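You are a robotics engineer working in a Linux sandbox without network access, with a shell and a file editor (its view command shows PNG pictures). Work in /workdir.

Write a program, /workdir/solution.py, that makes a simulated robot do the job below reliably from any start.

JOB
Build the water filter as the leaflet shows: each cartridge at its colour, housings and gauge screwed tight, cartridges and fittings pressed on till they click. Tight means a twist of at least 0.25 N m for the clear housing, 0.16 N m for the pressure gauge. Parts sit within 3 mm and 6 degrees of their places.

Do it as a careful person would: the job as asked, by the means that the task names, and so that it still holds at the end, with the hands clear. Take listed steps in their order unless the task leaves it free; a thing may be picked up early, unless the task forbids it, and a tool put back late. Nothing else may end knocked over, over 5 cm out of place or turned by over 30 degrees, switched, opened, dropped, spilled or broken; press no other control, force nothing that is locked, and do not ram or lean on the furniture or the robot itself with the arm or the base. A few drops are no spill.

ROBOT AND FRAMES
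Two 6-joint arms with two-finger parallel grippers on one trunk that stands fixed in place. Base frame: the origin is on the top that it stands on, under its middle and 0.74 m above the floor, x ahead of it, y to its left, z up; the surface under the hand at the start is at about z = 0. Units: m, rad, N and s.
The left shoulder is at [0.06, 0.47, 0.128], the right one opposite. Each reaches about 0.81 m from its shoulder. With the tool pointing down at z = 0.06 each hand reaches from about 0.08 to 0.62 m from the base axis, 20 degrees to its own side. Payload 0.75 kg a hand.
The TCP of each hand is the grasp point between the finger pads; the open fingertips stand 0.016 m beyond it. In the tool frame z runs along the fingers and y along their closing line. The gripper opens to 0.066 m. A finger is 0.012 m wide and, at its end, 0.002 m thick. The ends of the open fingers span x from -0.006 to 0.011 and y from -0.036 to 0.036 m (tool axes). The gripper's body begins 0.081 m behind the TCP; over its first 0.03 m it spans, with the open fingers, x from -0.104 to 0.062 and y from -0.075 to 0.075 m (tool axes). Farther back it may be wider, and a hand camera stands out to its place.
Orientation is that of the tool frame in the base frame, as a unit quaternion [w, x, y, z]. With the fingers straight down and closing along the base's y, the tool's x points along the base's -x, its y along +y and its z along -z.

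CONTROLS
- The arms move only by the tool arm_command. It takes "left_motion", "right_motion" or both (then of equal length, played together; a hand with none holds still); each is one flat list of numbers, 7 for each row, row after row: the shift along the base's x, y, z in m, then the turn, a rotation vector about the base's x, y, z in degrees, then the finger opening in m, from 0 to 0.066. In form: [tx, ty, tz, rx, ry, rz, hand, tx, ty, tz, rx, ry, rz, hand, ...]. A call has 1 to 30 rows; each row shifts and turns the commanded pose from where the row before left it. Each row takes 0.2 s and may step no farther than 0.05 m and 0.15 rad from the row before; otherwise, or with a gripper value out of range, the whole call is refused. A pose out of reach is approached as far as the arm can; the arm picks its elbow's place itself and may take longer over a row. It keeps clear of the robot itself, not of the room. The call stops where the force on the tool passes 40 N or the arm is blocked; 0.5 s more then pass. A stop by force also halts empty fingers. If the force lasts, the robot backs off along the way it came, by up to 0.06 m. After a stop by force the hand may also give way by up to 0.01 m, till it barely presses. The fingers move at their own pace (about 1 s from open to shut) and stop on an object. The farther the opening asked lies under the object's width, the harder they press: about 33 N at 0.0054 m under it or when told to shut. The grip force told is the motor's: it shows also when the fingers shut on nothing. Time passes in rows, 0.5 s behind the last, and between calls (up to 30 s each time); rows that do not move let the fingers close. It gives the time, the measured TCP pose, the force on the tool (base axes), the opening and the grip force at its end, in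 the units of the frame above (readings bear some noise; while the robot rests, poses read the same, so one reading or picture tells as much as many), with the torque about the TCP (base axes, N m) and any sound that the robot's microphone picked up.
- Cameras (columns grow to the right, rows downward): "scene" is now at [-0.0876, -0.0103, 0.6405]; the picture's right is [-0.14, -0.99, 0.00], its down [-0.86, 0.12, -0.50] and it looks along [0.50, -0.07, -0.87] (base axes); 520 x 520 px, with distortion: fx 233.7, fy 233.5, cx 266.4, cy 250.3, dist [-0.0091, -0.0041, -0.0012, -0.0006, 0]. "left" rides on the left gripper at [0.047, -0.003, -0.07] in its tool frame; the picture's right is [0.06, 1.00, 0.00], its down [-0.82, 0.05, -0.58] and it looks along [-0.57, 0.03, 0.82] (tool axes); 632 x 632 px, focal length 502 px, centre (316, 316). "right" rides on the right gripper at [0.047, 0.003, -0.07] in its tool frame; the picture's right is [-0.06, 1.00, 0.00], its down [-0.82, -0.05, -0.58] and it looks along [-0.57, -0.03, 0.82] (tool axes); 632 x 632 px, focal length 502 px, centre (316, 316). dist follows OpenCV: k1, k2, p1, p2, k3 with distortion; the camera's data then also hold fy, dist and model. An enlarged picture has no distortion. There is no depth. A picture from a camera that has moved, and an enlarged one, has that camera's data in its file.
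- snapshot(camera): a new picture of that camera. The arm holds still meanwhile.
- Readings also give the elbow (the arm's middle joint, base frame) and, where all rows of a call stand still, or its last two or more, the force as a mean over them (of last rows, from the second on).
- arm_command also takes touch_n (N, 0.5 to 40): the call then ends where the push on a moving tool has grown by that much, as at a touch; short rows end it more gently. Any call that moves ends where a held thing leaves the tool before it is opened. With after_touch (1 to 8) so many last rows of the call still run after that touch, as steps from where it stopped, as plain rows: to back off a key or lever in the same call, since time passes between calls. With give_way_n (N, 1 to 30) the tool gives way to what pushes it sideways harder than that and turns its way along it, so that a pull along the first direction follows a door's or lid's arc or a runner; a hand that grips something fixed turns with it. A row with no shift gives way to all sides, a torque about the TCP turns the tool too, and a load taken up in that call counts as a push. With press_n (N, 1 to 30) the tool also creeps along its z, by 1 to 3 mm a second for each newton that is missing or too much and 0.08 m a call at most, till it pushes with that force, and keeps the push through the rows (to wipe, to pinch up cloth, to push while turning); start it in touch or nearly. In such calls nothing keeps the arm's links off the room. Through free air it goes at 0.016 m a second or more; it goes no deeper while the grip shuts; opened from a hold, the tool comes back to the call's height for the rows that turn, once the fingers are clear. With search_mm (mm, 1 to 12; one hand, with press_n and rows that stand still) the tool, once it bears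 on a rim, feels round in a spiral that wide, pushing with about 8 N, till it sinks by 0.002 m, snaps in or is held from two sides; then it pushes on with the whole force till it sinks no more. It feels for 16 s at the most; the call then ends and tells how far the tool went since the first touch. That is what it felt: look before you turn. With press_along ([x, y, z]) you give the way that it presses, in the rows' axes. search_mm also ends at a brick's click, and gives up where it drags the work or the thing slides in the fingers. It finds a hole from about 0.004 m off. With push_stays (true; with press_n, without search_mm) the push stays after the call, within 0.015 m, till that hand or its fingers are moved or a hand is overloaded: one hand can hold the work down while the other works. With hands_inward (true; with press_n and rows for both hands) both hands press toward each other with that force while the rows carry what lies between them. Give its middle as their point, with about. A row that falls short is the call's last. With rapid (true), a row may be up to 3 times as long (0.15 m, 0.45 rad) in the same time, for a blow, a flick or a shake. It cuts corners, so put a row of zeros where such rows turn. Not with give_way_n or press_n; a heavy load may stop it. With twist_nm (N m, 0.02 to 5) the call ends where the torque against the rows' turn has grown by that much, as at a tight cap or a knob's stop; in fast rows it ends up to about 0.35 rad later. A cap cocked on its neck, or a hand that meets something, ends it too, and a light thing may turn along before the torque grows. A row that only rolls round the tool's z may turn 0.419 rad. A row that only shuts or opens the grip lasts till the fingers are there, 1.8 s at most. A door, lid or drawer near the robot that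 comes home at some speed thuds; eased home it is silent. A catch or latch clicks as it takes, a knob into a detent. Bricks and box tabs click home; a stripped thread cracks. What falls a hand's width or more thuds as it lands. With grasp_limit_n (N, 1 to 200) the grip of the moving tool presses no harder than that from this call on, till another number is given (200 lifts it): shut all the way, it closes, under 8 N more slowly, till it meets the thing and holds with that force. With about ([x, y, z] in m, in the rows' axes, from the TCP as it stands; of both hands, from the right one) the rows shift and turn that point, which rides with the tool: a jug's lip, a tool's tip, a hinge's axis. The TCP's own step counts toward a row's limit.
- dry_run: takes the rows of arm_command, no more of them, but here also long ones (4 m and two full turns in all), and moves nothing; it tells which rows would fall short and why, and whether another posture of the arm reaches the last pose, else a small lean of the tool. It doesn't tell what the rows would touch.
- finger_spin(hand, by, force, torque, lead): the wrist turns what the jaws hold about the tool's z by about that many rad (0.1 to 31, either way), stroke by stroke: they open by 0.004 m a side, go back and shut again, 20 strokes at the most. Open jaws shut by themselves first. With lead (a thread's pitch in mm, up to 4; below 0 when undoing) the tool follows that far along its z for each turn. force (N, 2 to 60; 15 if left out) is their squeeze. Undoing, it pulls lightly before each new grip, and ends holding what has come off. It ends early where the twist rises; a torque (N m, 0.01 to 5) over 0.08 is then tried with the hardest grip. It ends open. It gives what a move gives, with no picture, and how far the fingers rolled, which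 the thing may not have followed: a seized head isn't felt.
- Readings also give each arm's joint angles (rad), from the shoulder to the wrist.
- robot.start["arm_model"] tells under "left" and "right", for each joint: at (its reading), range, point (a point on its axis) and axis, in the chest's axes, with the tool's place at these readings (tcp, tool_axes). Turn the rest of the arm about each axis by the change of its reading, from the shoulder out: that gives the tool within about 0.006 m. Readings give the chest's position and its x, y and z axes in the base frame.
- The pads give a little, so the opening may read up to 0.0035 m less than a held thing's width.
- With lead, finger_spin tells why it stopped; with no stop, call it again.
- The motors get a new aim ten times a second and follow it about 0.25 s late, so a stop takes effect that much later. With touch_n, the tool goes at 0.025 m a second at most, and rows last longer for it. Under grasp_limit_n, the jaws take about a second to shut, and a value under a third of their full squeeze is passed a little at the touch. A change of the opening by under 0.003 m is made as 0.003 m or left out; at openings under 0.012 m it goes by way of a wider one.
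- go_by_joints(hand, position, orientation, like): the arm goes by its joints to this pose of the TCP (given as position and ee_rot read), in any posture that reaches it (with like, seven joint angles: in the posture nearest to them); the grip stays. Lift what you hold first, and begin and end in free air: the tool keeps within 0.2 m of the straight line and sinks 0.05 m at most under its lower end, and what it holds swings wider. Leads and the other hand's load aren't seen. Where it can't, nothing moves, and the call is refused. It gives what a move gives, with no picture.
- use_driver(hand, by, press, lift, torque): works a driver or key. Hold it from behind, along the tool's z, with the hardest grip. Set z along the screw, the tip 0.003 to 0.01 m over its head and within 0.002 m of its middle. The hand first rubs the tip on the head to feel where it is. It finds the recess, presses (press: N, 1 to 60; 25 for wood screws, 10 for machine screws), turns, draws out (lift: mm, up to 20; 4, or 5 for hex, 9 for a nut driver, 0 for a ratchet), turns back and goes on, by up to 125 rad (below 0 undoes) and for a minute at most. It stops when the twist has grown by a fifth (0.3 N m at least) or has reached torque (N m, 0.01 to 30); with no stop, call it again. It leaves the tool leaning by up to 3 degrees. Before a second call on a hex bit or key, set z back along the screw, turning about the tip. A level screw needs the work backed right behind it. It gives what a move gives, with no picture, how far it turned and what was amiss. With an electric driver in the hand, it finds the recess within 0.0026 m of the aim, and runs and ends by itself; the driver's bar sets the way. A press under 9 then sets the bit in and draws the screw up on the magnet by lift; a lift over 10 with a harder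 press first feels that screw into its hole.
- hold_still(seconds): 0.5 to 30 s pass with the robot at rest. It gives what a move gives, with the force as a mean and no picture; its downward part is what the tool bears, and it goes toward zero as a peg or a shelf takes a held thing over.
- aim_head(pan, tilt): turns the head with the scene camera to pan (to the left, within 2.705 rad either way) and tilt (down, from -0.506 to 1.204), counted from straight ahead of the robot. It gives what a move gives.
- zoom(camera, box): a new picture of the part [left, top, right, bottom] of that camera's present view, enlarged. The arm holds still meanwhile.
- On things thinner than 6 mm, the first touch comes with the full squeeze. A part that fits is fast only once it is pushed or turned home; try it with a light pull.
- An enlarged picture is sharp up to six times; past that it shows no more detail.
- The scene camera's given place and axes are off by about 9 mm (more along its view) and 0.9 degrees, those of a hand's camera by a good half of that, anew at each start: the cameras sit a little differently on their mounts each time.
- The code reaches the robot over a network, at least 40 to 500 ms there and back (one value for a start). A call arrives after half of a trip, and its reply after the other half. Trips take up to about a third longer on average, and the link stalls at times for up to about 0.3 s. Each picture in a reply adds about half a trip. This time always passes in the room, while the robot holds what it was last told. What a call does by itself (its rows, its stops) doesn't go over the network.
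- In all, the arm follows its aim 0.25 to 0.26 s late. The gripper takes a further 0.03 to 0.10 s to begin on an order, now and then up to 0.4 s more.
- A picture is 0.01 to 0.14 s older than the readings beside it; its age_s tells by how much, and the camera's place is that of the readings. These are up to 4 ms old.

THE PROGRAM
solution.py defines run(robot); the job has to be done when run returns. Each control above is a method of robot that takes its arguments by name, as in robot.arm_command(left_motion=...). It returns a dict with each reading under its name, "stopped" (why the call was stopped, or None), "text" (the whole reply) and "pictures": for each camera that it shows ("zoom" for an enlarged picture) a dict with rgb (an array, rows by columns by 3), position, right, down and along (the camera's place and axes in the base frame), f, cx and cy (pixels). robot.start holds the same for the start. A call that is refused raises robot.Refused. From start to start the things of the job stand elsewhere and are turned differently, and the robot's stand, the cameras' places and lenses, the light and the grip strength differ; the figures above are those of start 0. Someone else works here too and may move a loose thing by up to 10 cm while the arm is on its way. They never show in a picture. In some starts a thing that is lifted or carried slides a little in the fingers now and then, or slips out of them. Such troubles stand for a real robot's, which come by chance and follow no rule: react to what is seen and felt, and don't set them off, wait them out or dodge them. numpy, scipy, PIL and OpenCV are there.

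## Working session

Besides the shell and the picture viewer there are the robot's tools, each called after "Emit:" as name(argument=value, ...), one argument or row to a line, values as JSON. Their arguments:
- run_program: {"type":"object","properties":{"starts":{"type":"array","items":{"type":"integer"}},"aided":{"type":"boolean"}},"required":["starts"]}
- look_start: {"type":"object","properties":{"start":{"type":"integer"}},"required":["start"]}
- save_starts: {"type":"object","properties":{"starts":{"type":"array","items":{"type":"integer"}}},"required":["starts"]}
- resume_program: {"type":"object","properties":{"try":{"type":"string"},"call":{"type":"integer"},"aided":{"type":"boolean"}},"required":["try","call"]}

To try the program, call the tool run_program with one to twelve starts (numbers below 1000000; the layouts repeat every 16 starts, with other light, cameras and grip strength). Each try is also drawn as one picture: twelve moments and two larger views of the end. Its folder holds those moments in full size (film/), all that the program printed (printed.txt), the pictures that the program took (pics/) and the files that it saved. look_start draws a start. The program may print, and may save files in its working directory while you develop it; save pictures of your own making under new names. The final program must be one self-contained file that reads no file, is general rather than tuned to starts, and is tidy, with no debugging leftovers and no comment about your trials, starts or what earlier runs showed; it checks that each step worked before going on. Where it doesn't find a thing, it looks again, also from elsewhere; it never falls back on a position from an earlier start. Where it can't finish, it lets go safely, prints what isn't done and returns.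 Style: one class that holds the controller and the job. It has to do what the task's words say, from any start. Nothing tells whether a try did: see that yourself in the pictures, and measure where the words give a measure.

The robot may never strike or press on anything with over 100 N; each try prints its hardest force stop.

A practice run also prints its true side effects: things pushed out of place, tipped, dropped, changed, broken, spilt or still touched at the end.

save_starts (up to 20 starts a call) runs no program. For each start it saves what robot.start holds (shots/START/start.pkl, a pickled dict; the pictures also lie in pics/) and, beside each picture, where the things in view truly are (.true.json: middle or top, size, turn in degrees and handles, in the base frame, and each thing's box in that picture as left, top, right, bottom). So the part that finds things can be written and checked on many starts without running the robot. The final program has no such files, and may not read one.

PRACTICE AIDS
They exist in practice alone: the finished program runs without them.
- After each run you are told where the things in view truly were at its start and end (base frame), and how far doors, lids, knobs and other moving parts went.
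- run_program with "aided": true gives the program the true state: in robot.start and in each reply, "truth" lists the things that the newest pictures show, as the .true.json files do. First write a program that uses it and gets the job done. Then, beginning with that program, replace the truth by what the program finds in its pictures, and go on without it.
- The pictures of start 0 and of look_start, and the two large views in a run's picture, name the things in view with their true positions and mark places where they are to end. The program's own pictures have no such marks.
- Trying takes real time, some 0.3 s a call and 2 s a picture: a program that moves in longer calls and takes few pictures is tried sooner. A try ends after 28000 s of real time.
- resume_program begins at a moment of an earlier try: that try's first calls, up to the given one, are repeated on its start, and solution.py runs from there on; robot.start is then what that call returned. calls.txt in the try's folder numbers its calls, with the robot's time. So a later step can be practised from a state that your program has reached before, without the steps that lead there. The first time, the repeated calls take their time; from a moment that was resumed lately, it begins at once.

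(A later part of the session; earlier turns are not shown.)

```bash
cd /workdir; cat src/c_vision.py src/d_arm.py
```

```text
# ---------------------------------------------------------------- pictures

def blur(image, sigma):
    return cv2.GaussianBlur(image, (0, 0), sigma)


def wood_colour(rgb):
    sample = rgb[::4, ::4].reshape(-1, 3) + 6.0
    r, g, b = sample.T
    wood = sample[(r > 1.05 * g) & (r < 1.8 * g) & (g > 1.2 * b) & (g < 2.8 * b) & (g > 30)]
    return np.median(wood, 0) if len(wood) > 300 else np.array([135, 100, 60])


def tints(rgb, wood):
    """How much each pixel looks like each colour, with the wooden top as the colour reference."""
    r, g, b = np.moveaxis((blur(rgb, 1) + 6) / wood * [1.35, 1, 0.6], 2, 0).astype('f4')
    green, blue = ramp(g / np.maximum(r, b), 1.1, 1.28), ramp(b / np.maximum(r, g), 1.08, 1.25)
    grey = ramp(b / r, 0.52, 0.66) * ramp(r / g, 1.33, 1.22) * (1 - green) * (1 - blue)
    return dict(red=ramp(r / g, 1.7, 2.2), green=green, blue=blue * ramp(b, 0.3, 0.55), grey=grey, white=grey * ramp(g, 0.9, 1.5),
                wood=ramp(b / r, 0.66, 0.52) * ramp(r / g, 1.1, 1.2) * ramp(r / g, 2.2, 1.7),
                black=np.maximum(grey * ramp(g, 1.1, 0.75), ramp(g, 0.5, 0.3)),
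                yellow=ramp(g * g / b, 2.3, 3.4) * ramp(g / b, 1.8, 2.1) * ramp(r / g, 1.6, 1.4))


def fill_flutes(rgb, blue):
    """Paints over the knob's flutes, which leaves it the outline of a plain cylinder."""
    mask = cv2.morphologyEx((blue > 0.95).astype('u1'), cv2.MORPH_OPEN, np.ones((5, 5), 'u1'))
    for contour in cv2.findContours(mask, cv2.RETR_EXTERNAL, cv2.CHAIN_APPROX_SIMPLE)[0]:
        cv2.fillConvexPoly(rgb, cv2.convexHull(contour), cv2.mean(rgb, mask))


def develop(view):
    """A copy of a view with the pictures of colours and edges, which take up much memory."""
    rgb = view.rgb.astype('f4')
    colours = tints(rgb, view.wood)
    fill_flutes(rgb, colours['blue'])
    shade = np.log(blur(rgb, 0.7) + 25)
    gx, gy = cv2.Sobel(shade, -1, 1, 0) / 8, cv2.Sobel(shade, -1, 0, 1) / 8
    return SimpleNamespace(**vars(view), plain=view, shade=shade, tints=colours, grains={},
                           tensor=np.stack([gx * gx - gy * gy, 2 * gx * gy, gx * gx + gy * gy], -1).sum(2))


def make_view(picture, wood=None):
    u, _, v = np.linalg.svd(np.c_[picture['right'], picture['down'], picture['along']])
    rgb = picture['rgb']
    return SimpleNamespace(T=pose(picture['position'], u @ v), f=picture['f'], centre=np.array([picture['cx'], picture['cy']]),
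                           rgb=rgb, wood=wood_colour(rgb) if wood is None else wood, open=np.ones(rgb.shape[:2], 'u1'))


def project(view, points, camera=None):
    p = place(inv(view.T if camera is None else camera), points)
    return p[..., :2] / np.maximum(p[..., 2:], 1e-3) * view.f + view.centre


def pick(view, image, pixels):
    """The image's values at these pixels, and which of them the view shows."""
    height, width = view.open.shape
    u, v = np.rint(pixels[..., 0]).astype(int), np.rint(pixels[..., 1]).astype(int)
    inside = (u > 1) & (u < width - 2) & (v > 1) & (v < height - 2)
    u, v = u.clip(0, width - 1), v.clip(0, height - 1)
    return image[v, u], inside & (view.open[v, u] > 0)


def in_sight(points, eye, shape):
    way = (eye - points) / norm(eye - points, axis=1)[:, None]
    probes = points[:, None] + np.geomspace(0.001, 0.16, 22)[:, None] * way[:, None]
    ends, radii = shape[:, :6].reshape(-1, 2, 3), shape[:, 6:8].max(1)[:, None]
    near = ((ends.max(1) + radii > probes.min((0, 1))) & (ends.min(1) - radii < probes.max((0, 1)))).all(1)
    return gap_to_shape(probes, shape[near]).min(1) > -0.0002 if near.any() else np.ones(len(points), bool)


def outline(model, eye, others=None):
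    """Points and directions of the edges that a model shows to an eye, all in the model's frame."""
    lines = model.lines[(np.cross(Z, model.lines[:, 3:]) * (eye - model.lines[:, :3])).sum(1) > 0]
    points, ways = [lines[:, :3]], [lines[:, 3:]]
    for (*ends, ra, rb, bore), rims in zip(model.shape, model.rims):
        a, b = np.reshape(ends, (2, 3))
        length = norm(b - a)
        axis = (b - a) / length
        front = eye - a - (eye - a) @ axis * axis
        distance = norm(front)
        front, beside = front / distance, np.cross(axis, front / distance)
        if bore:
            out = circle(1, count=64)
            section = np.array([(r + i * CHAMFER * side, z + (1 - i) * CHAMFER * up) for i in (0, 1)
                                for r, side in ((ra, -1), (bore, 1)) for z, up in ((0, 1), (length, -1))])
            corners = a + section[:, :1, None] * out + section[:, 1:, None] * Z
            aside = ((corners - eye) * np.cross(np.cross(Z, out), corners.mean(0) - eye)).sum(-1)
            points += [corners[k, np.arange(len(out))] for k in (aside.argmin(0), aside.argmax(0))]
            ways += [np.cross(Z, out)] * 2
            continue
        for centre, radius in itertools.compress([(a, ra), (b, rb)], rims):
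            out = circle(1, count=int(np.clip(radius * 2200, 12, 48))) @ [front, beside, axis]
            points.append(centre + radius * out)
            ways.append(np.cross(axis, out))
        graze = (ra + (rb - ra) * ((eye - a) @ axis) / length) / distance
        if abs(graze) < 0.95:
            count = int(np.ceil(min(length / 0.004, 14)))
            for side in (-1, 1):
                out = graze * front + side * np.sqrt(1 - graze ** 2) * beside
                run = b - a + (rb - ra) * out
                points.append(a + ra * out + np.outer((np.arange(count) + 0.5) / count, run))
                ways.append(np.tile(run / norm(run), (count, 1)))
    points, ways = np.vstack(points), np.vstack(ways)
    solids = model.shape[model.shape[:, 8] == 0]
    seen = in_sight(points, eye, solids if others is None else np.vstack([solids, others]))
    return points[seen], ways[seen]


def edges_of(view, model, T, others=None):
    back = inv(T)
    return outline(model, place(back, view.T[:3, 3])[0], None if others is None else moved(back, others))


def shown(view, model, T, others=None):
    """How many of a model's edge points lie in plain view."""
    return pick(view, view.open, project(view, place(T, edges_of(view, model, T, others)[0])))[1].sum()


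def across(view, points, ways):
    """Where edge points show in the picture, and the edges' normals there."""
    pixels = project(view, points)
    way = project(view, points + 1e-4 * ways) - pixels
    return pixels, way[..., ::-1] * [1, -1] / np.maximum(norm(way, axis=-1, keepdims=True), 1e-9)


def edge_score(view, edges, poses, sigma):
    """For each pose, from -1 to 1: how well the picture's edges run along the model's."""
    sigma = 2 ** (round(2 * np.log2(sigma)) / 2)
    if sigma not in view.grains:
        tensor = blur(view.tensor, sigma)
        view.grains[sigma] = tensor[..., :2] / (tensor[..., 2:] + 0.002 / sigma)
    points, ways = edges
    pixels, n = across(view, place(poses, points), ways @ np.swapaxes(poses[..., :3, :3], -1, -2))
    found, seen = pick(view, view.grains[sigma], pixels)
    agree = found[..., 0] * (n[..., 0] ** 2 - n[..., 1] ** 2) + found[..., 1] * 2 * n[..., 0] * n[..., 1]
    return (agree * seen).sum(-1) / np.maximum(seen.sum(-1), np.clip(len(points) / 4, 12, 35))


def edge_scores(view, edges, poses, sigma):
    return np.concatenate([edge_score(view, edges, some, sigma) for some in np.array_split(poses, 1 + len(poses) // 200)])


def colour_score(view, model, poses):
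    """For each pose, up to 1: how well the picture's colours match the model's."""
    total = weights = 0
    for tint, weight, points in model.marks:
        found, seen = pick(view, view.tints[tint], project(view, place(poses, points)))
        total = total + weight * (found * seen).mean(-1)
        weights = weights + max(weight, 0) * np.maximum(seen.mean(-1), 0.4)
    return total / weights if model.marks else 1


def score(view, model, poses, sigma=1, others=None):
    """For each of several poses that lie close together, up to 1: how well the picture shows the model there."""
    edges = edges_of(view, model, poses[len(poses) // 2], others)
    return edge_scores(view, edges, poses, sigma) + 0.5 * colour_score(view, model, poses) - 0.5


def pixel_size(view, T):
    return norm(origin(T) - origin(view.T)) / view.f


def search(view, model, T, spans, frame=None, others=None):
    """The pose within spans of T (three shifts, three turns) that matches the view best, and its score."""
    spans, pixel = np.array(spans, float), pixel_size(view, T)
    pivot = origin(T if frame is None else frame)
    lever = np.r_[1, 1, 1, [norm(place(T, model.skin) - pivot, axis=1).max()] * 3]
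    step = 1.5 * pixel
    while np.prod(2 * np.ceil(spans * lever / step) + 1) > 3000:
        step *= 1.2
    while True:
        counts = np.ceil(spans * lever / step).astype(int)
        shares = grid(*[np.arange(-n, n + 1) / max(n, 1) for n in counts])
        poses = nudged(T, shares * spans, frame)
        scores = score(view, model, poses, max(0.5 * step / pixel, 1), others)
        T = poses[(scores - 0.02 * norm(shares, axis=1)).argmax()]
        if step < 1.6 * pixel:
            return T, scores.max()
        spans, step = np.minimum(spans, 1.2 * step / lever), max(step / 2.5, 1.5 * pixel)


def match(view, model, T, width, others=None):
    """The model's edge points that have a picture edge within width pixels, with its place and normal."""
    points, ways = edges_of(view, model, T, others)
    pixels, n = across(view, place(T, points), ways @ T[:3, :3].T)
    offsets = np.arange(-width - 1, width + 1.1, 0.5)
    probes = pixels[:, None] + offsets[:, None] * n[:, None]
    values = np.stack([map_coordinates(view.shade[..., c], probes.T[::-1], order=1, mode='nearest').T
                       for c in range(3)], -1)
    slope = norm(values[:, 2:] - values[:, :-2], axis=-1)
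    peak = (slope[:, 1:-1] >= slope[:, :-2]) & (slope[:, 1:-1] > slope[:, 2:])
    k = (peak * slope[:, 1:-1] * np.exp(-(offsets[2:-2] / (width + 0.5)) ** 2)).argmax(1)
    rows = np.arange(len(k))
    low, top, high = (slope[rows, k + i] for i in range(3))
    offset = offsets[k + 2] + 0.25 * (low - high) / np.minimum(low - 2 * top + high, -1e-6)
    good = peak[rows, k] & (top > 0.03) & pick(view, view.open, probes)[1].all(1)
    return points[good], (pixels + offset[:, None] * n)[good], n[good]


def misfit(view, matches, T, camera=None):
    points, pixels, normals = matches
    return ((project(view, place(T, points), camera) - pixels) * normals).sum(1)


def refine(view, model, T, spreads, frame=None, others=None, widths=(4, 3, 2)):
    """T moved onto the picture's edges; spreads tell how far it may be off in each of the six ways."""
    spreads, x = np.array(spreads, float), np.zeros(6)
    for width in widths:
        points, pixels, normals = match(view, model, nudged(T, x * spreads, frame), width, others)
        for _ in range(4):
            poses = nudged(T, (x + 0.01 * np.eye(7, 6)) * spreads, frame)
            errors = ((project(view, place(poses, points)) - pixels) * normals).sum(-1)
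            slopes = (errors[:6] - errors[6]) / 0.01
            weighted = slopes / (1 + (3 * errors[6] / width) ** 2) / (1 + len(points) / 30) * (3 / width) ** 2
            x -= np.linalg.solve(weighted @ slopes.T + np.eye(6), weighted @ errors[6] + x)
    return nudged(T, x * spreads, frame)


def fit(view, model, T, ranges, spreads, frame=None, others=None):
    """The best match, and its score, within ever wider ranges of T; a good match ends the search."""
    best = None, -np.inf
    for spans in ranges:
        found, _ = search(view, model, T, spans, frame, others)
        found = refine(view, model, found, spreads, frame, others, widths=(8, 5, 3, 2))
        quality = score(view, model, found[None], max(0.0002 / pixel_size(view, T), 1), others)[0]
        if quality > best[1] + 0.04:
            best = found, quality
        if quality > 0.65:
            break
    return best


def cover(mask, pixels):
    cv2.fillConvexPoly(mask, cv2.convexHull(np.rint(pixels).clip(-5000, 5000).astype('i4')), 1)


def explain(view, bodies, tints=('white', 'grey', 'black')):
    """Takes the plain colours of known convex bodies out of the view, so that they pass for nothing else."""
    mask = np.zeros_like(view.open)
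    for points in bodies:
        if place(inv(view.T), points)[:, 2].min() > 0.03:
            cover(mask, project(view, points))
    for tint in tints:
        view.tints[tint] = view.tints[tint] * (1 - cv2.dilate(mask, np.ones((5, 5), 'u1')))


def spot(view, part, spots, peaks, others):
    """Upright poses, with their scores, where the view shows a part; spots is a map of places, NaN where none can be."""
    free = ~np.isnan(spots[..., 0])
    colour = colour_score(view, part, pose(spots[free]))
    free[free] = colour > 0.1
    if not free.any():
        return []
    poses = spun(pose(spots[free]), heading(origin(view.T) - spots[free]))
    core = np.flatnonzero(~part.shape[:, [0, 1, 3, 4]].any(1))
    edges = outline(model(part.shape[core], [], [part.rims[i] for i in core]), np.array([0.4, 0, 0.6]))
    rough = np.full(free.shape, -1.0)
    rough[free] = 0.5 * colour[colour > 0.1] + edge_scores(view, edges, poses, 0.002 / pixel_size(view, poses[len(poses) // 2]))
    tops = np.flatnonzero((rough == maximum_filter(rough, 7))[free])
    found = []
    for T in poses[tops[np.argsort(-rough[free][tops])[:peaks]]]:
        if not part.round:
            tries = nudged(T, grid(*[np.linspace(-0.008, 0.008, 9)] * 2, *[[0]] * 4))
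            tries = [spun(tries, yaw) for yaw in np.arange(0, 6.28, 0.21)]
            T = np.concatenate(tries)[np.argmax([score(view, part, t, max(0.0012 / pixel_size(view, T), 1)) for t in tries])]
        spans = [0.006, 0.006, 0, 0, 0, 0] if part.round else [0.003, 0.003, 0, 0, 0, 0.15]
        found.append(search(view, part, T, spans, others=others))
    return found


# ---------------------------------------------------------------- the robot at work

class Setback(Exception):
    """A step did not go as planned."""


class FilterBuilder:
    def __init__(self, robot):
        self.robot = robot
        self.reading = dict(robot.start)
        self.arms = [self.new_arm('left', -1), self.new_arm('right', 1)]
        self.scene_fix = np.eye(4)
        self.tiles = self.base_box = self.base = self.leaflet = None
        self.parts, self.phantoms = [], []
        self.clicked = False

    def new_arm(self, hand, side):
        """An arm's state: `told` is the arm as its readings have it, `errors` its calibration."""
        stand = pose([0.06, -0.47 * side, 0.128])
        arm = SimpleNamespace(hand=hand, side=side, stand=stand, told=SimpleNamespace(side=side, stand=stand),
                              errors=np.zeros((3, 6)), opening=WIDEST, load=None, hold=None, parked=False, wood=None,
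                              fingers=None, finger_quality=-np.inf, shunned=[])
        self.forget_aim(arm)
        return arm

    # ------------------------------------------------------------ moving

    def call(self, control, **arguments):
        try:
            reply = getattr(self.robot, control)(**arguments)
        except self.robot.Refused as refusal:
            raise Setback(f'{control} was refused: {refusal}') from refusal
        self.reading.update(reply)
        for sound in re.findall('snap|click|pop', reply['text'].partition('heard:')[2].partition('\n')[0]):
            self.clicked = sound != 'pop'
        return reply

    def read(self, arm):
        return pose(self.reading[arm.hand + '_position'],
                    Rotation.from_quat(np.roll(self.reading[arm.hand + '_ee_rot'], -1)).as_matrix())

    def joints(self, arm):
        return inverse(arm.told, self.read(arm)) + arm.errors[0]

    def tool(self, arm):
        return forward(arm, self.joints(arm))

    def width(self, arm):
        return self.reading[arm.hand + '_grip_width']

    def forget_aim(self, arm):
        arm.aim, arm.bias = self.read(arm), np.zeros(6)

    def send(self, arm, rows, **options):
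        """Plays rows; a stop, a short row or a press leaves the robot's aim where the hand is."""
        arm.parked = False
        for i in range(0, len(rows), 30):
            reply = self.call('arm_command', **{arm.hand + '_motion': np.ravel(rows[i:i + 30]).tolist()}, **options)
            reply['stopped'] = reply['stopped'] or ('out of reach' if 'out of reach' in reply['text'] else None)
            if reply['stopped'] or 'press_n' in options:
                self.forget_aim(arm)
                break
        return reply

    def wait(self, arm, rows=1, **options):
        return self.send(arm, [[0] * 6 + [arm.opening]] * rows, **options)

    def fingers(self, arm, opening):
        arm.opening = opening
        self.wait(arm)

    def press(self, arm, force, **options):
        """Presses straight down and eases off again."""
        self.wait(arm, 12, press_n=force, press_along=[0, 0, -1], **options)
        if force > 5:
            self.wait(arm, 5, press_n=3, press_along=[0, 0, -1])

    def roll(self, arm, angle, step=0.41, **options):
        """Turns the wrist alone, clockwise seen from behind; tells why it stopped early, if it did."""
        count = 1 + int(abs(angle) / step)
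        row = [0, 0, 0, *np.degrees(arm.aim[:3, 2] * angle / count), arm.opening]
        arm.aim = spun(arm.aim, angle)
        return self.send(arm, [row] * count, **options)['stopped']

    def twist(self, arm):
        return -self.read(arm)[:3, 2] @ self.reading[arm.hand + '_wrist_torque']

    def lag(self, arm):
        return inverse(arm.told, arm.aim) - inverse(arm.told, self.read(arm))

    def move(self, arm, *goals, step=0.04):
        """Moves through the goals, leading each joint by its sag and by its friction play."""
        path = joint_path(arm, self.joints(arm), goals, step)
        lag, aims = self.lag(arm), [arm.aim]
        for q, way in zip(path[1:], np.diff(path, axis=0)):
            lag = lag + (arm.bias + np.sign(way) * PLAY - lag) * ramp(abs(way), 0, rad(0.06)) ** 2
            aims.append(forward(arm.told, q - arm.errors[0] + lag))
        arm.aim = aims[-1]
        stopped = self.send(arm, [[*row, arm.opening] for row in rows_through(np.array(aims), step)])['stopped']
        if stopped and 'left the tool' in stopped and not arm.load:
            return self.move(arm, *goals, step=step)
        if stopped:
            arm.shunned.append(goals[-1])
            raise Setback(f'the {arm.hand} arm stopped: {stopped}')
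        lag = self.lag(arm)
        arm.bias = np.clip(arm.bias, lag - PLAY, lag + PLAY)
        if step <= 0.008:
            sliding = (self.joints(arm) - path[0]) * np.sign(way) > rad(0.15)
            arm.bias[sliding] = (lag - np.sign(way) * PLAY)[sliding]

    def settle(self, arm, goal, aside=0.001, upright=0.0012, tries=10):
        """Brings the load's foot, or else the fingertips, to where the goal has them; gives the error that is left.
        Small errors are trimmed by the elbow and the wrist alone, which have the least play."""
        point, errors = origin(arm.hold) if arm.load else FINGERTIPS, []
        while True:
            q = self.joints(arm)
            points = place(forward(arm, q + 1e-4 * np.eye(7, 6)), point)[:, 0]
            errors.append(error := points[6] - place(goal, point)[0])
            leeway = max(len(errors) / 4, 1)
            stuck = len(errors) > 2 and norm(error) > 0.0025 and norm(error - errors[-3]) < 0.001
            if (norm(error[:2]) < leeway * aside and abs(error[2]) < leeway * upright or len(errors) > tries
                    or stuck or self.reading[arm.hand + '_ft_force'][2] > 7 and error[2] > upright):
                return error
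            if norm(error) > 0.008 or lean(inv(goal) @ self.tool(arm)) > rad(2.5):
                self.move(arm, goal, step=0.004)
            else:
                slopes = (points[2:5] - points[6]).T / 1e-4
                first = int(abs(error[2]) < 0.7 * upright)
                q[2 + first:5] -= 0.9 * np.linalg.solve(slopes[:3 - first, first:], error[:3 - first])
                self.move(arm, forward(arm, q), step=0.003)
```

```bash
cd /workdir; cat src/e_seeing.py
```

```text
    # ------------------------------------------------------------ seeing with the hands

    @staticmethod
    def camera_pose(arm, view, errors):
        """Where a hand's camera truly was, given the errors of the joints, its mount and the arm's stand."""
        true = SimpleNamespace(side=arm.side, stand=nudged(arm.told.stand, errors[2]))
        return forward(true, view.joints + errors[0]) @ view.mount @ nudged(np.eye(4), errors[1])

    def look(self, arm):
        """A view from the hand at rest, with the fingers masked out."""
        self.wait(arm, 2)
        view = make_view(self.call('snapshot', camera=arm.hand)['pictures'][arm.hand], arm.wood)
        arm.wood = view.wood
        view.joints, view.mount = inverse(arm.told, self.read(arm)), inv(self.read(arm)) @ view.T
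        view.T = self.camera_pose(arm, view, arm.errors)
        fingers = np.zeros_like(view.open)
        for side in (-1, 1):
            points = finger_points(self.width(arm), side, 9)
            cover(fingers, project(view, place(self.tool(arm), points[points[:, 2] > -0.045])))
        view.open = 1 - cv2.dilate(fingers, np.ones((15, 15), 'u1'))
        return develop(view)

    def viewpoints(self, arm, targets, yaws, tilts, heights):
        """The safe tool poses, at these heights, from which the hand's camera looks at one of the targets."""
        index, yaw, tilt, height = grid(range(len(targets)), rad(yaws), rad(tilts), heights).T
        target = np.array(targets)[index.astype(int)]
        T = tool_pose(target, bearing(arm, target) + yaw, tilt)
        eye, along = place(T, CAMERA)[:, 0], T[:, :3, :3] @ CAMERA_AXIS
        T = shifted(T, target - eye - along * ((2 * target[:, 2] - eye[:, 2] - height) / along[:, 2])[:, None])
        T = T[reaches(arm, T) & (norm(T[:, :2, 3], axis=1) > 0.17)]
        return T[self.clearance(arm, T, hand_points(WIDEST)) > 0.028]

    def look_from(self, arm, T):
        arm.opening = WIDEST
        self.travel(arm, T)
        return self.look(arm)

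    def register(self, view, shift, tilt):
        """Where the base shows in a view whose camera is only roughly placed, and how well it does."""
        T, _ = search(view, BASE, self.base, [2.5 * shift, 2.5 * shift, 0, 0, 0, 2 * tilt])
        T = refine(view, BASE, T, [shift] * 3 + [tilt] * 3, widths=(14, 10, 6, 4, 2))
        return T, edge_score(view, edges_of(view, BASE, T), T, 1)

    def adjust(self, arm, views):
        """Fits an arm's errors so that its views show the fingers, and the base, where they are."""
        spreads = np.array([[0.02, 0.01, 0.01, 0.04, 0.04, 0.04], [0.005] * 3 + [0.008] * 3,
                            [0.02, 0.02, 0.005, 0.005, 0.005, 0.03]])
        stack = SimpleNamespace(joints=np.array([view.joints for view in views]), mount=views[0].mount)

        def misfits(x):
            errors = x.reshape(3, 6) * spreads
            return np.concatenate([x, misfit(views[0], arm.fingers, np.eye(4), stack.mount @ nudged(np.eye(4), errors[1])),
                                   *(misfit(view, view.matches, self.base, camera)
                                     for view, camera in zip(views, self.camera_pose(arm, stack, errors)))])

        x = (arm.errors / spreads).ravel()
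        for scale in (20, 0.7):
            x = least_squares(misfits, x, loss='soft_l1', f_scale=scale, max_nfev=15).x
        arm.errors = x.reshape(3, 6) * spreads
        arm.stand = nudged(arm.told.stand, arm.errors[2])

    def find_fingers(self, arm, view):
        """Notes where the fingers' edges show, which tells how the camera sits on the hand."""
        view = SimpleNamespace(**{**vars(view), 'open': np.ones_like(view.open)})
        T, quality = fit(view, FINGERS, self.tool(arm), [[0.016] * 3 + [0] * 3], [0.003] * 3 + [0.008] * 3)
        if quality > arm.finger_quality:
            arm.fingers, arm.finger_quality = match(view, FINGERS, T, 2), quality

    def calibrate(self, arm):
        """Views the base from very different postures to learn where the arm's tool and camera truly are."""
        targets = origin(self.base) + 0.04 * Z - arm.side * np.outer([0, 0.07, 0.14], Y)
        poses = self.viewpoints(arm, targets, [0, 30, -30, 60, -60, 90, -90, 120, -120], [0, 15, -20], [0.26, 0.22, 0.18])
        postures, picked = inverse(arm, poses) * [3, 3, 3, 1.5, 1.5, 0.7], [0]
        while len(picked) < 12:
            picked.append(norm(postures[:, None] - postures[picked], axis=2).min(1).argmax())
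        views, good = [], []

        def take_in(view, T, quality):
            if quality > 0.5:
                view.plain.matches = match(view, BASE, T, 2)
                good.append(view.plain)

        for i in [0, *sorted(picked[1:], key=lambda i: abs(postures[i, 5]))]:
            with suppress(Setback):
                view = self.look_from(arm, poses[i])
                views.append(view.plain)
                if len(views) < 4:
                    self.find_fingers(arm, view)
                take_in(view, *self.register(view, 0.02, 0.05))
                if good:
                    self.adjust(arm, good)
        for _ in range(2):
            good.clear()
            for view in map(develop, views):
                view.T = self.camera_pose(arm, view, arm.errors)
                take_in(view, *fit(view, BASE, self.base, [[0.004, 0.004, 0, 0, 0, 0]], [0.002] * 3 + [0.005] * 3))
            if len(good) < 7 or arm.finger_quality < 0.5:
                raise Setback(f'the {arm.hand} camera does not see the base and the fingers well enough')
            self.adjust(arm, good)

    def assembly(self):
        """A model of the base with the parts that are finished on it."""
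        done = [part for part in self.parts if part.done]
        whole = model(np.vstack([BASE.shape, *(moved(inv(self.base) @ part.T, part.model.shape) for part in done)]),
                      [], sum((part.model.rims for part in done), BASE.rims), BASE.lines)
        return whole, self.shapes(*done)

    def base_in(self, view):
        """The base as this view has it, which takes up what the calibration leaves."""
        whole, others = self.assembly()
        hidden = np.zeros_like(view.open)
        for part in (arm.load for arm in self.arms if arm.load):
            if part.kind == 'ring':
                hidden[view.tints['red'] > 0.3] = 1
            else:
                for frustum in moved(part.T, part.model.shape):
                    cover(hidden, project(view, skin(frustum)))
        view.open = view.open * (1 - cv2.dilate(hidden, np.ones((5, 5), 'u1')))
        if shown(view, whole, self.base, others) < 35:
            return self.base
        T, quality = fit(view, whole, self.base, [[0.004, 0.004, 0, 0, 0, 0], [0.015, 0.015, 0, 0, 0, 0.045]],
                         [0.002, 0.002, 0.001, 0.002, 0.002, 0.005], others=others)
        if quality < 0.3:
            raise Setback('the base is not where it was')
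        return T

    # ------------------------------------------------------------ seeing from the head

    def scene_view(self, box):
        view = make_view(self.call('zoom', camera='scene', box=[float(edge) for edge in box])['pictures']['zoom'])
        view.T = self.scene_fix @ view.T
        return develop(view)

    def find_base(self):
        """Finds the base, which from then on fixes the frame, and the leaflet."""
        for pan, tilt in [(0, 1.05), (0.15, 0.95), (-0.15, 1.15)]:
            self.call('aim_head', pan=pan, tilt=tilt)
            wide = develop(make_view(self.call('snapshot', camera='scene')['pictures']['scene']))
            self.base = self.search_base(wide)
            middle = project(wide, origin(self.base) + 0.04 * Z)[0]
            self.base_box = [*middle - 0.29 * wide.f, *middle + 0.29 * wide.f]
            seen, quality = self.register(self.scene_view(self.base_box), 0.008, 0.016)
            if quality > 0.4:
                break
        else:
            raise Setback('the base is not in sight')
        self.base = spun(pose(origin(seen) * [1, 1, 0]), heading(seen[:3, 0]))
        self.scene_fix = self.base @ inv(seen)
        wide.T = self.scene_fix @ wide.T
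        corners = project(wide, np.array([[0.2, 0.57, 0], [0.2, -0.57, 0], [0.7, 0, 0.13], [-0.02, 0, 0]]))
        (left, _), (right, _), (_, top), (_, bottom) = corners.clip(0, len(wide.open))
        self.tiles = [[x, top, x + bottom - top, bottom] for x in (left, right - bottom + top)]
        view = self.scene_view(self.tiles[0])
        poses = nudged(self.base, grid(np.arange(0.1, 0.3, 0.003), np.arange(-0.05, 0.25, 0.003), *[[0]] * 4))
        self.leaflet = poses[colour_score(view, LEAFLET, poses).argmax()]

    @staticmethod
    def search_base(view):
        poses = nudged(np.eye(4), grid(np.arange(0.1, 0.6, 0.01), np.arange(-0.3, 0.3, 0.01), [0], [0], [0],
                                       rad(np.arange(-30, 31, 6))))
        return search(view, BASE, poses[colour_score(view, BASE, poses).argmax()], [0.02, 0.02, 0, 0, 0, 0.08])[0]

    def follow_base(self):
        """Notes where the base has been pushed to, with the parts on it."""
        self.park_all()
        whole, others = self.assembly()
        T, quality = fit(self.scene_view(self.base_box), whole, self.base, [[0.004, 0.004, 0, 0, 0, 0.02], [0.1, 0.1, 0, 0, 0, 0.3]],
                         [0.003, 0.003, 0, 0, 0, 0.015], others=others)
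        if quality > 0.3:
            for part in self.parts:
                if part.seat:
                    part.T = T @ inv(self.base) @ part.T
            self.base = T

    def missing(self):
        return [kind for kind in PARTS
                if sum(p.kind == kind for p in self.parts) < sum(step.kind == kind for step in STEPS)]

    def still_there(self, part, views):
        """Whether a view shows the part at its place, or none could show it."""
        others = self.shapes(part)
        shares = [shown(view, part.model, part.T, others) / len(edges_of(view, part.model, part.T)[0]) for view in views]
        view = views[int(np.argmax(shares))]
        return max(shares) < 0.4 or search(view, part.model, part.T, [0.01, 0.01, 0, 0, 0, 0], others=others)[1] > 0.25

    def detect(self, views):
        """Adds the missing parts that these views show."""
        bodies = [place(self.base, grid([-0.07, 0.07], [-0.19, 0.19], [0, 0.033])), *map(skin, moved(self.base, BASE.shape))]
        spots = grid(np.arange(-0.03, 0.7, 0.005), np.arange(-0.56, 0.56, 0.005), [0]).reshape(146, -1, 3)
        for view in views:
            explain(view, bodies, ('white', 'grey'))
            explain(view, map(skin, np.vstack([MAST[:2], self.shapes()])))
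        for kind in self.missing():
            model = PARTS[kind]
            places = spots + REST_HEIGHT * Z * (kind == 'ring')
            places[self.gaps(spots + 0.02 * Z) < 0.008] = np.nan
            for part in self.phantoms:
                places[(norm((spots - origin(part.T))[..., :2], axis=-1) < 0.015) & (part.kind == kind)] = np.nan
            found = [item for view in views for item in spot(view, model, places, 5, self.shapes())]
            for T, quality in sorted(found, key=lambda item: -item[1]):
                if quality > 0.3 and kind in self.missing() and all(norm((T - p.T)[:2, 3]) > 0.025 for p in self.parts):
                    self.parts.append(SimpleNamespace(kind=kind, model=model, T=T, seat=None, fast=False, done=False))
                    for view in views:
                        explain(view, map(skin, moved(T, model.shape)))

    def look_over(self, target):
        """A view of a place on the top from whichever hand gets there."""
        self.park_all()
        for arm in sorted(self.arms, key=lambda arm: arm.side * target[1]):
            for T in self.viewpoints(arm, [target], [0, 60, -60], [-15, 5], [0.24])[:1]:
                return self.look_from(arm, T)
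        return None

    def survey(self, *wanted):
        """Brings the places of the loose parts up to date; the hands look for wanted ones that the head does not see."""
        views = [self.scene_view(box) for box in self.tiles]
        self.parts = [part for part in self.parts if part.seat or self.still_there(part, views)]
        known = len(self.parts)
        self.detect(views)
        for part in self.parts[known:]:
            view = None if part.model.round else self.look_over(origin(part.T) + part.model.skin.mean(0) * Z)
            if view:
                self.parts = self.others(part)
                self.detect([view])
                self.park_all()
        eye = origin(views[0].T) * [1, 1, 0]
        hidden = [origin(p.T) + 0.15 * (origin(p.T) - eye) for p in self.parts if p.model.height > 0.05]
        for target in hidden + list(grid([0.12, 0.3, 0.48], [-0.38, -0.14, 0.14, 0.38], [0])):
            view = set(self.missing()) & set(wanted) and self.look_over(target)
            if view:
                self.detect([view])
                self.park_all()

    # ------------------------------------------------------------ seeing a part from close by

    def around(self, part):
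        return np.vstack([self.shapes(part), moved(self.base, BASE.shape)])

    def locate(self, view, part):
        """Finds a standing part near its known place."""
        others, spin = self.around(part), 0 if part.model.round else 1
        T, quality = search(view, part.model, part.T, [0.014, 0.014, 0, 0, 0, 0.25 * spin], others=others)
        if quality < 0.2:
            self.parts = self.others(part)
            self.phantoms = [part, *self.phantoms[:3]]
            raise Setback(f'the {part.kind} is not where it was')
        part.T = refine(view, part.model, T, [0.003, 0.003, 0.002, 0, 0, 0.05 * spin], others=others)

    def check_hold(self, arm, view):
        """Finds how the load lies in the fingers now."""
        self.check_grip(arm)
        part, tool = arm.load, self.tool(arm)
        T, spin = tool @ arm.hold, 0 if part.model.round else 1
        ahead = np.cross(tool[:3, 1], T[:3, 2])
        frame = pose(place(tool, np.array([PAD, 0, 0.01]))[0], np.c_[ahead, np.cross(T[:3, 2], ahead), T[:3, 2]])
        ring = part.kind == 'ring'
        ranges = [[0.002, 0.002, 0.002, 0, 0, 0], [0.004, 0.002, 0.004 if ring else 0.01, 0, 0.1, 0.1 * spin],
                  [0.003, 0.002, 0.004, 0, 0.1 if spin else 0.4, 0.6 * spin],
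                  [0.006, 0, 0.3 * part.model.height, 0, 0.15, 0]]
        T, quality = fit(view, part.model, T, ranges, [0.002, 0.001, 0.003, 0.03 if ring else 0.005, 0.03, 0.05 * spin], frame)
        if quality < 0.15:
            raise Setback(f'the {part.kind} does not lie in the fingers as it should')
        arm.hold, part.T = inv(tool) @ T, T

    def inspect(self, arm, part):
        """Looks at a part on its seat; gives its pose in the seat's frame."""
        view = self.look(arm)
        home, spin = self.base_in(view) @ part.seat.T, 0 if part.model.round else 1
        if part.kind == 'ring':
            way, tilt, offset, height = grid(YAWS, rad([0, 8, 16, 22, 28, 34]), [0, 0.003, 0.006, 0.01], np.arange(0, 0.023, 0.003)).T
            low = np.c_[np.cos(way), np.sin(way), 0 * way]
            poses = nudged(home, np.c_[low * offset[:, None] + np.outer(height, Z), np.cross(Z, low) * tilt[:, None]])
            poses = poses[(height > 0.028 * np.sin(tilt) - 0.002) & (offset < 0.001 + 0.02 * tilt)]
            others, edges = self.around(part), edges_of(view, part.model, home)
            rough = edge_scores(view, edges, poses, 4) + colour_score(view, part.model, poses)
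            fits = [refine(view, part.model, T, [0.002, 0.002, 0.003, 0.1, 0.1, 0], others=others, widths=(10, 6, 3, 2))
                    for T in poses[np.argsort(-rough)[:24:4]]]
            fits = [refine(view, part.model, home, [0.0004] * 3 + [0.005] * 3, others=others, widths=(6, 3, 2))] + [
                T for T in fits if place(inv(home) @ T, circle(0.028))[:, 2].min() > -0.003]
            qualities = [score(view, part.model, T[None], others=others)[0] + 0.12 * (T is fits[0]) for T in fits]
            T, quality = fits[int(np.argmax(qualities))], max(qualities)
        else:
            others = self.around(part)
            T, quality = search(view, part.model, shifted(home, 0.005 * Z), [0.001, 0.001, 0.009, 0, 0, 0.4 * spin], others=others)
            T = refine(view, part.model, T, [0.0002, 0.0002, 0.005, 0.003, 0.003, 0.05 * spin], others=others)
        if quality < 0.15:
            self.parts = self.others(part)
            raise Setback(f'the {part.kind} is not on its seat')
        part.T = self.base @ part.seat.T @ inv(home) @ T
        return inv(home) @ T
```

```bash
cd /workdir; cat src/f_planning.py
```

```text
    # ------------------------------------------------------------ planning

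    def shapes(self, *skipped):
        return np.vstack([np.zeros((0, 9))] + [moved(part.T, part.model.shape) for part in self.others(*skipped)])

    def others(self, *skipped):
        return [part for part in self.parts if not any(part is other for other in skipped)]

    def gaps(self, points, *skipped):
        """Each point's distance from the room and its things, up to 0.03 m; the top and the plate may be come close to."""
        flat = points.reshape(-1, 3)
        x, y, z = place(inv(self.leaflet), flat).T
        board = np.max([0.8 * (LEAFLET_SLOPE * z - x), -y - 0.03, y - LEAFLET_WIDTH], 0)
        gap = np.min([z + 0.013, SILL - x, board, gap_to_box(flat, shifted(self.base, -0.013 * Z), PLATE)], 0).clip(None, 0.03)
        for shape in [MAST, *(moved(arm.stand, TURRET) for arm in self.arms), *np.split(moved(self.base, BASE.shape), [3, 6, 9]),
                      *(moved(part.T, part.model.shape) for part in self.others(*skipped))]:
            ends, margin = shape[:, :6].reshape(-1, 3), shape[:, 6:8].max() + 0.03
            near = np.flatnonzero(z < ends[:, 2].max() + 0.035)
            near = near[((flat[near] > ends.min(0) - margin) & (flat[near] < ends.max(0) + margin)).all(1)]
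            gap[near] = np.minimum(gap[near], gap_to_shape(flat[near], shape))
        return gap.reshape(points.shape[:-1])

    def clearance(self, arm, poses, points, *skipped):
        """For each tool pose, how near these points of the tool and the arm's links come to anything."""
        elbow = elbow_of(arm, inverse(arm, poses))
        links = np.concatenate([np.linspace(0.3 * origin(arm.stand) + 0.7 * elbow, elbow, 2, axis=-2),
                                np.linspace(elbow, wrist_of(poses), 6, axis=-2)], -2)
        links = [links + 0.035 * way for way in (-Z, X, -X, Y, -Y)]
        return self.gaps(np.concatenate([place(poses, points), *links], -2), *skipped).min(-1)

    def travel(self, arm, goal):
        """Goes to the goal by the shortest of several ways that keeps the arm and its load clear."""
        start, q = self.tool(arm), self.joints(arm)
        points = hand_points(max(arm.opening, self.width(arm)))
        if arm.load:
            points = np.vstack([points, place(arm.hold, arm.load.model.skin), place(arm.hold, circle(0.012))])

        def rising(T, height):
            return [drawn_in(arm, shifted(T, rise * Z)) for rise in np.linspace(0, height - T[2, 3], 4)[1:] if rise > 0.002]

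        def route(height, detour):
            up, down = rising(start, height), [*rising(goal, height)[::-1], goal]
            middle = forward(arm, (inverse(arm, [start, *up][-1]) + inverse(arm, down[0])) / 2)
            legs = [up, [drawn_in(arm, shifted(middle, detour)), down[0]], down[1:]]
            poses = forward(arm, joint_path(arm, q, sum(legs, []), 0.018))
            steps = np.diff(origin(poses), axis=0)
            gap = self.clearance(arm, poses, points, arm.load)
            risk = ((0.03 - np.minimum(gap[1:], gap[:-1])) / 0.008) ** 2 @ norm(steps[:, :2], axis=1)
            barred = gap.min() < min(gap[0], gap[-1], 0.008) - 0.002 or not reaches(arm, poses[len(poses) // 2])
            return norm(steps, axis=1).sum() + risk + 10 * barred + 8 * (1 - reaches(arm, poses).mean()), legs

        heights = np.arange(min(start[2, 3], goal[2, 3]), 0.37, 0.03)
        cost, legs = min((route(height, 0 * Z) for height in heights), key=lambda item: item[0])
        if cost > 10:
            cost, legs = min((route(height, detour) for height in heights[::2] for detour in circle(0.09, 0.03)),
                             key=lambda item: item[0])
        if cost > 10 or not reaches(arm, goal):
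            arm.shunned.append(goal)
            raise Setback(f'the {arm.hand} arm has no clear way')
        for leg in filter(None, legs):
            self.move(arm, *leg)

    def park_all(self):
        for arm in self.arms:
            if not arm.parked:
                self.travel(arm, self.parking(arm))
                arm.parked = True

    @staticmethod
    def parking(arm):
        return tool_pose([0.24, -0.5 * arm.side, 0.27], 0)

    def burdens(self, arm, part, grasps, opening, standoffs, lift):
        """What each tool pose at a part costs, with its way in and out and a lift; infinite where it is barred."""
        way = np.array([backed(grasps, share * standoffs[:, None]) for share in (0, 0.5, 1)])
        able = reaches(arm, way[::2]).all(0) & reaches(arm, shifted(grasps, lift * Z))
        way = way[:, able]
        gap = self.clearance(arm, way, hand_points(opening), part).min(0)
        costs = np.full(able.shape, np.inf)
        costs[able] = np.where(gap > 0.002, (ramp(gap, 0.016, 0) * 3.2) ** 2 + 0.4 * ramp(stretch(arm, way[0]), 0.57, 0.6)
                               + 0.06 * inverse(arm, way[0])[:, 5] ** 2, np.inf)
        for T in arm.shunned:
            costs += 4 * ramp(norm(place(grasps, PALM) - place(T, PALM), axis=-1).mean(-1), 0.09, 0.03)
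        return costs

    def grasp_costs(self, arm, part, T, lift=0.015):
        """The cost of every grasp of a part that stands at T, by grip and yaw."""
        return self.burdens(arm, part, T @ part.model.grasps, part.model.opening, part.model.standoffs, lift)

    @staticmethod
    def pairings(model, taking, giving):
        """Costs by grip, yaw of the grasp, and the part's turn from taking to giving."""
        return np.stack([model.costs + taking + np.roll(giving, -k, 1) for k in range(len(YAWS))], -1)

    def free_spots(self, part):
        """Places on the top in front of or beside the base with room all round."""
        spots = grid(np.arange(0.14, self.base[0, 3] + 0.07, 0.04), np.arange(-0.36, 0.37, 0.04), [0])
        room = self.gaps(spots[:, None] + np.vstack([circle(r, 0.018, 12) for r in (0.01, 0.04)]), part).min(1)
        return spots[(room > 0.015) & (gap_to_box(spots, self.base, PLATE) > 0.06) & (abs(spots[:, 1]) < spots[:, 0] + 0.1)]

    def plan(self, seat):
        """The best next carry toward filling the seat: straight to it, or to a spot where the part can be taken anew."""
        parts = [part for part in self.parts if part.kind == seat.kind and not part.seat]
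        if not parts:
            raise Setback(f'no loose {seat.kind} is in sight')
        model, T, plans = parts[0].model, self.base @ seat.T, []
        dropped = seat.entry + 0.008 if seat.kind == 'ring' else 0
        steep = np.where(abs(model.tilts) > model.steepest, np.inf, 0)[:, None]
        giving = [self.grasp_costs(arm, parts[0], shifted(T, dropped * Z), seat.entry + HOVER - dropped) + steep
                  for arm in self.arms]
        takers = [(part, arm, self.grasp_costs(arm, part, part.T)) for part in parts for arm in self.arms]

        def offer(part, arm, costs, target, seat):
            grip, yaw, spin = np.unravel_index(costs.argmin(), costs.shape)
            plans.append(SimpleNamespace(cost=costs.min(), part=part, arm=arm, seat=seat, target=spun(target, YAWS[spin]),
                                         grasp=model.grasps[grip, yaw], standoff=model.standoffs[grip]))

        keyed = 0 if model.round else np.where(YAWS == 0, 0, np.inf)
        for part, arm, taking in takers:
            offer(part, arm, self.pairings(model, taking, giving[arm.side > 0]) + keyed, T, seat)
        if min(plan.cost for plan in plans) > RELAY_COST + 1 and seat.kind != 'ring':
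            takers = sorted(takers, key=lambda item: self.pairings(model, item[2], np.zeros_like(item[2])).min())[:2]
            for spot in sorted(self.free_spots(parts[0]), key=lambda spot: norm(spot - origin(T)))[:30]:
                there = [self.grasp_costs(arm, takers[0][0], pose(spot)) for arm in self.arms]
                onward = np.min([self.pairings(model, b, a).min((0, 1)) for a, b in zip(there, giving)], 0)
                for part, arm, taking in takers:
                    costs = self.pairings(model, taking, there[arm.side > 0]) + (onward.min() if model.round else onward)
                    offer(part, arm, costs + RELAY_COST, pose(spot), None)
        best = min(plans, key=lambda plan: plan.cost)
        if np.isinf(best.cost):
            raise Setback(f'no grasp brings the {seat.kind} to its place')
        return best

    def plan_turning(self, part):
        """The arm, the upright grasp and the pose to come from for screwing a part that stands on its thread."""
        options = []
        for arm, tips, tilt in itertools.product(self.arms, THREADS[part.kind].tips, rad([0, 2, 4, 6])):
            yaw = bearing(arm, origin(part.T))
            grasp = backed(tool_pose(origin(part.T) + (tips + 0.008) * Z, yaw, tilt), TIP - 0.008)
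            standoff = part.model.height - tips + 0.024
            starts = backed(tool_pose(origin(grasp), yaw, rad(np.arange(0, 41, 8))), standoff)
            sweep = self.gaps(place(spun(grasp, YAWS), hand_points(part.model.width + 0.008)), part).min()
            if reaches(arm, grasp) and reaches(arm, starts).any() and sweep > 0:
                cost = np.degrees(tilt) - 10 * tips + 3 * ramp(sweep, 0.008, 0) + stretch(arm, grasp)
                options.append((cost, arm, inv(part.T) @ grasp, inv(part.T) @ starts[np.argmax(stretch(arm, starts) < REACH - 0.004)]))
        if not options:
            raise Setback(f'no hand can turn the {part.kind}')
        return min(options, key=lambda option: option[0])[1:]

    def plan_push(self, part, point, opening, yaw_costs=0):
        """The arm and the tool pose that put the fingertips on this point from above."""
        tilts = TILTS[:7, None]
        poses = backed(tool_pose(point, YAWS, tilts), TIP) @ pose(-PAD * X)
        costs = np.array([self.burdens(arm, part, shifted(poses, 0.02 * Z), opening, np.full(len(tilts), 0.04), 0)
                          + (tilts / 0.2) ** 2 + yaw_costs for arm in self.arms])
        if np.isinf(costs.min()):
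            raise Setback(f'no hand can push the {part.kind} home')
        side, tilt, yaw = np.unravel_index(costs.argmin(), costs.shape)
        return self.arms[side], poses[tilt, yaw]
```

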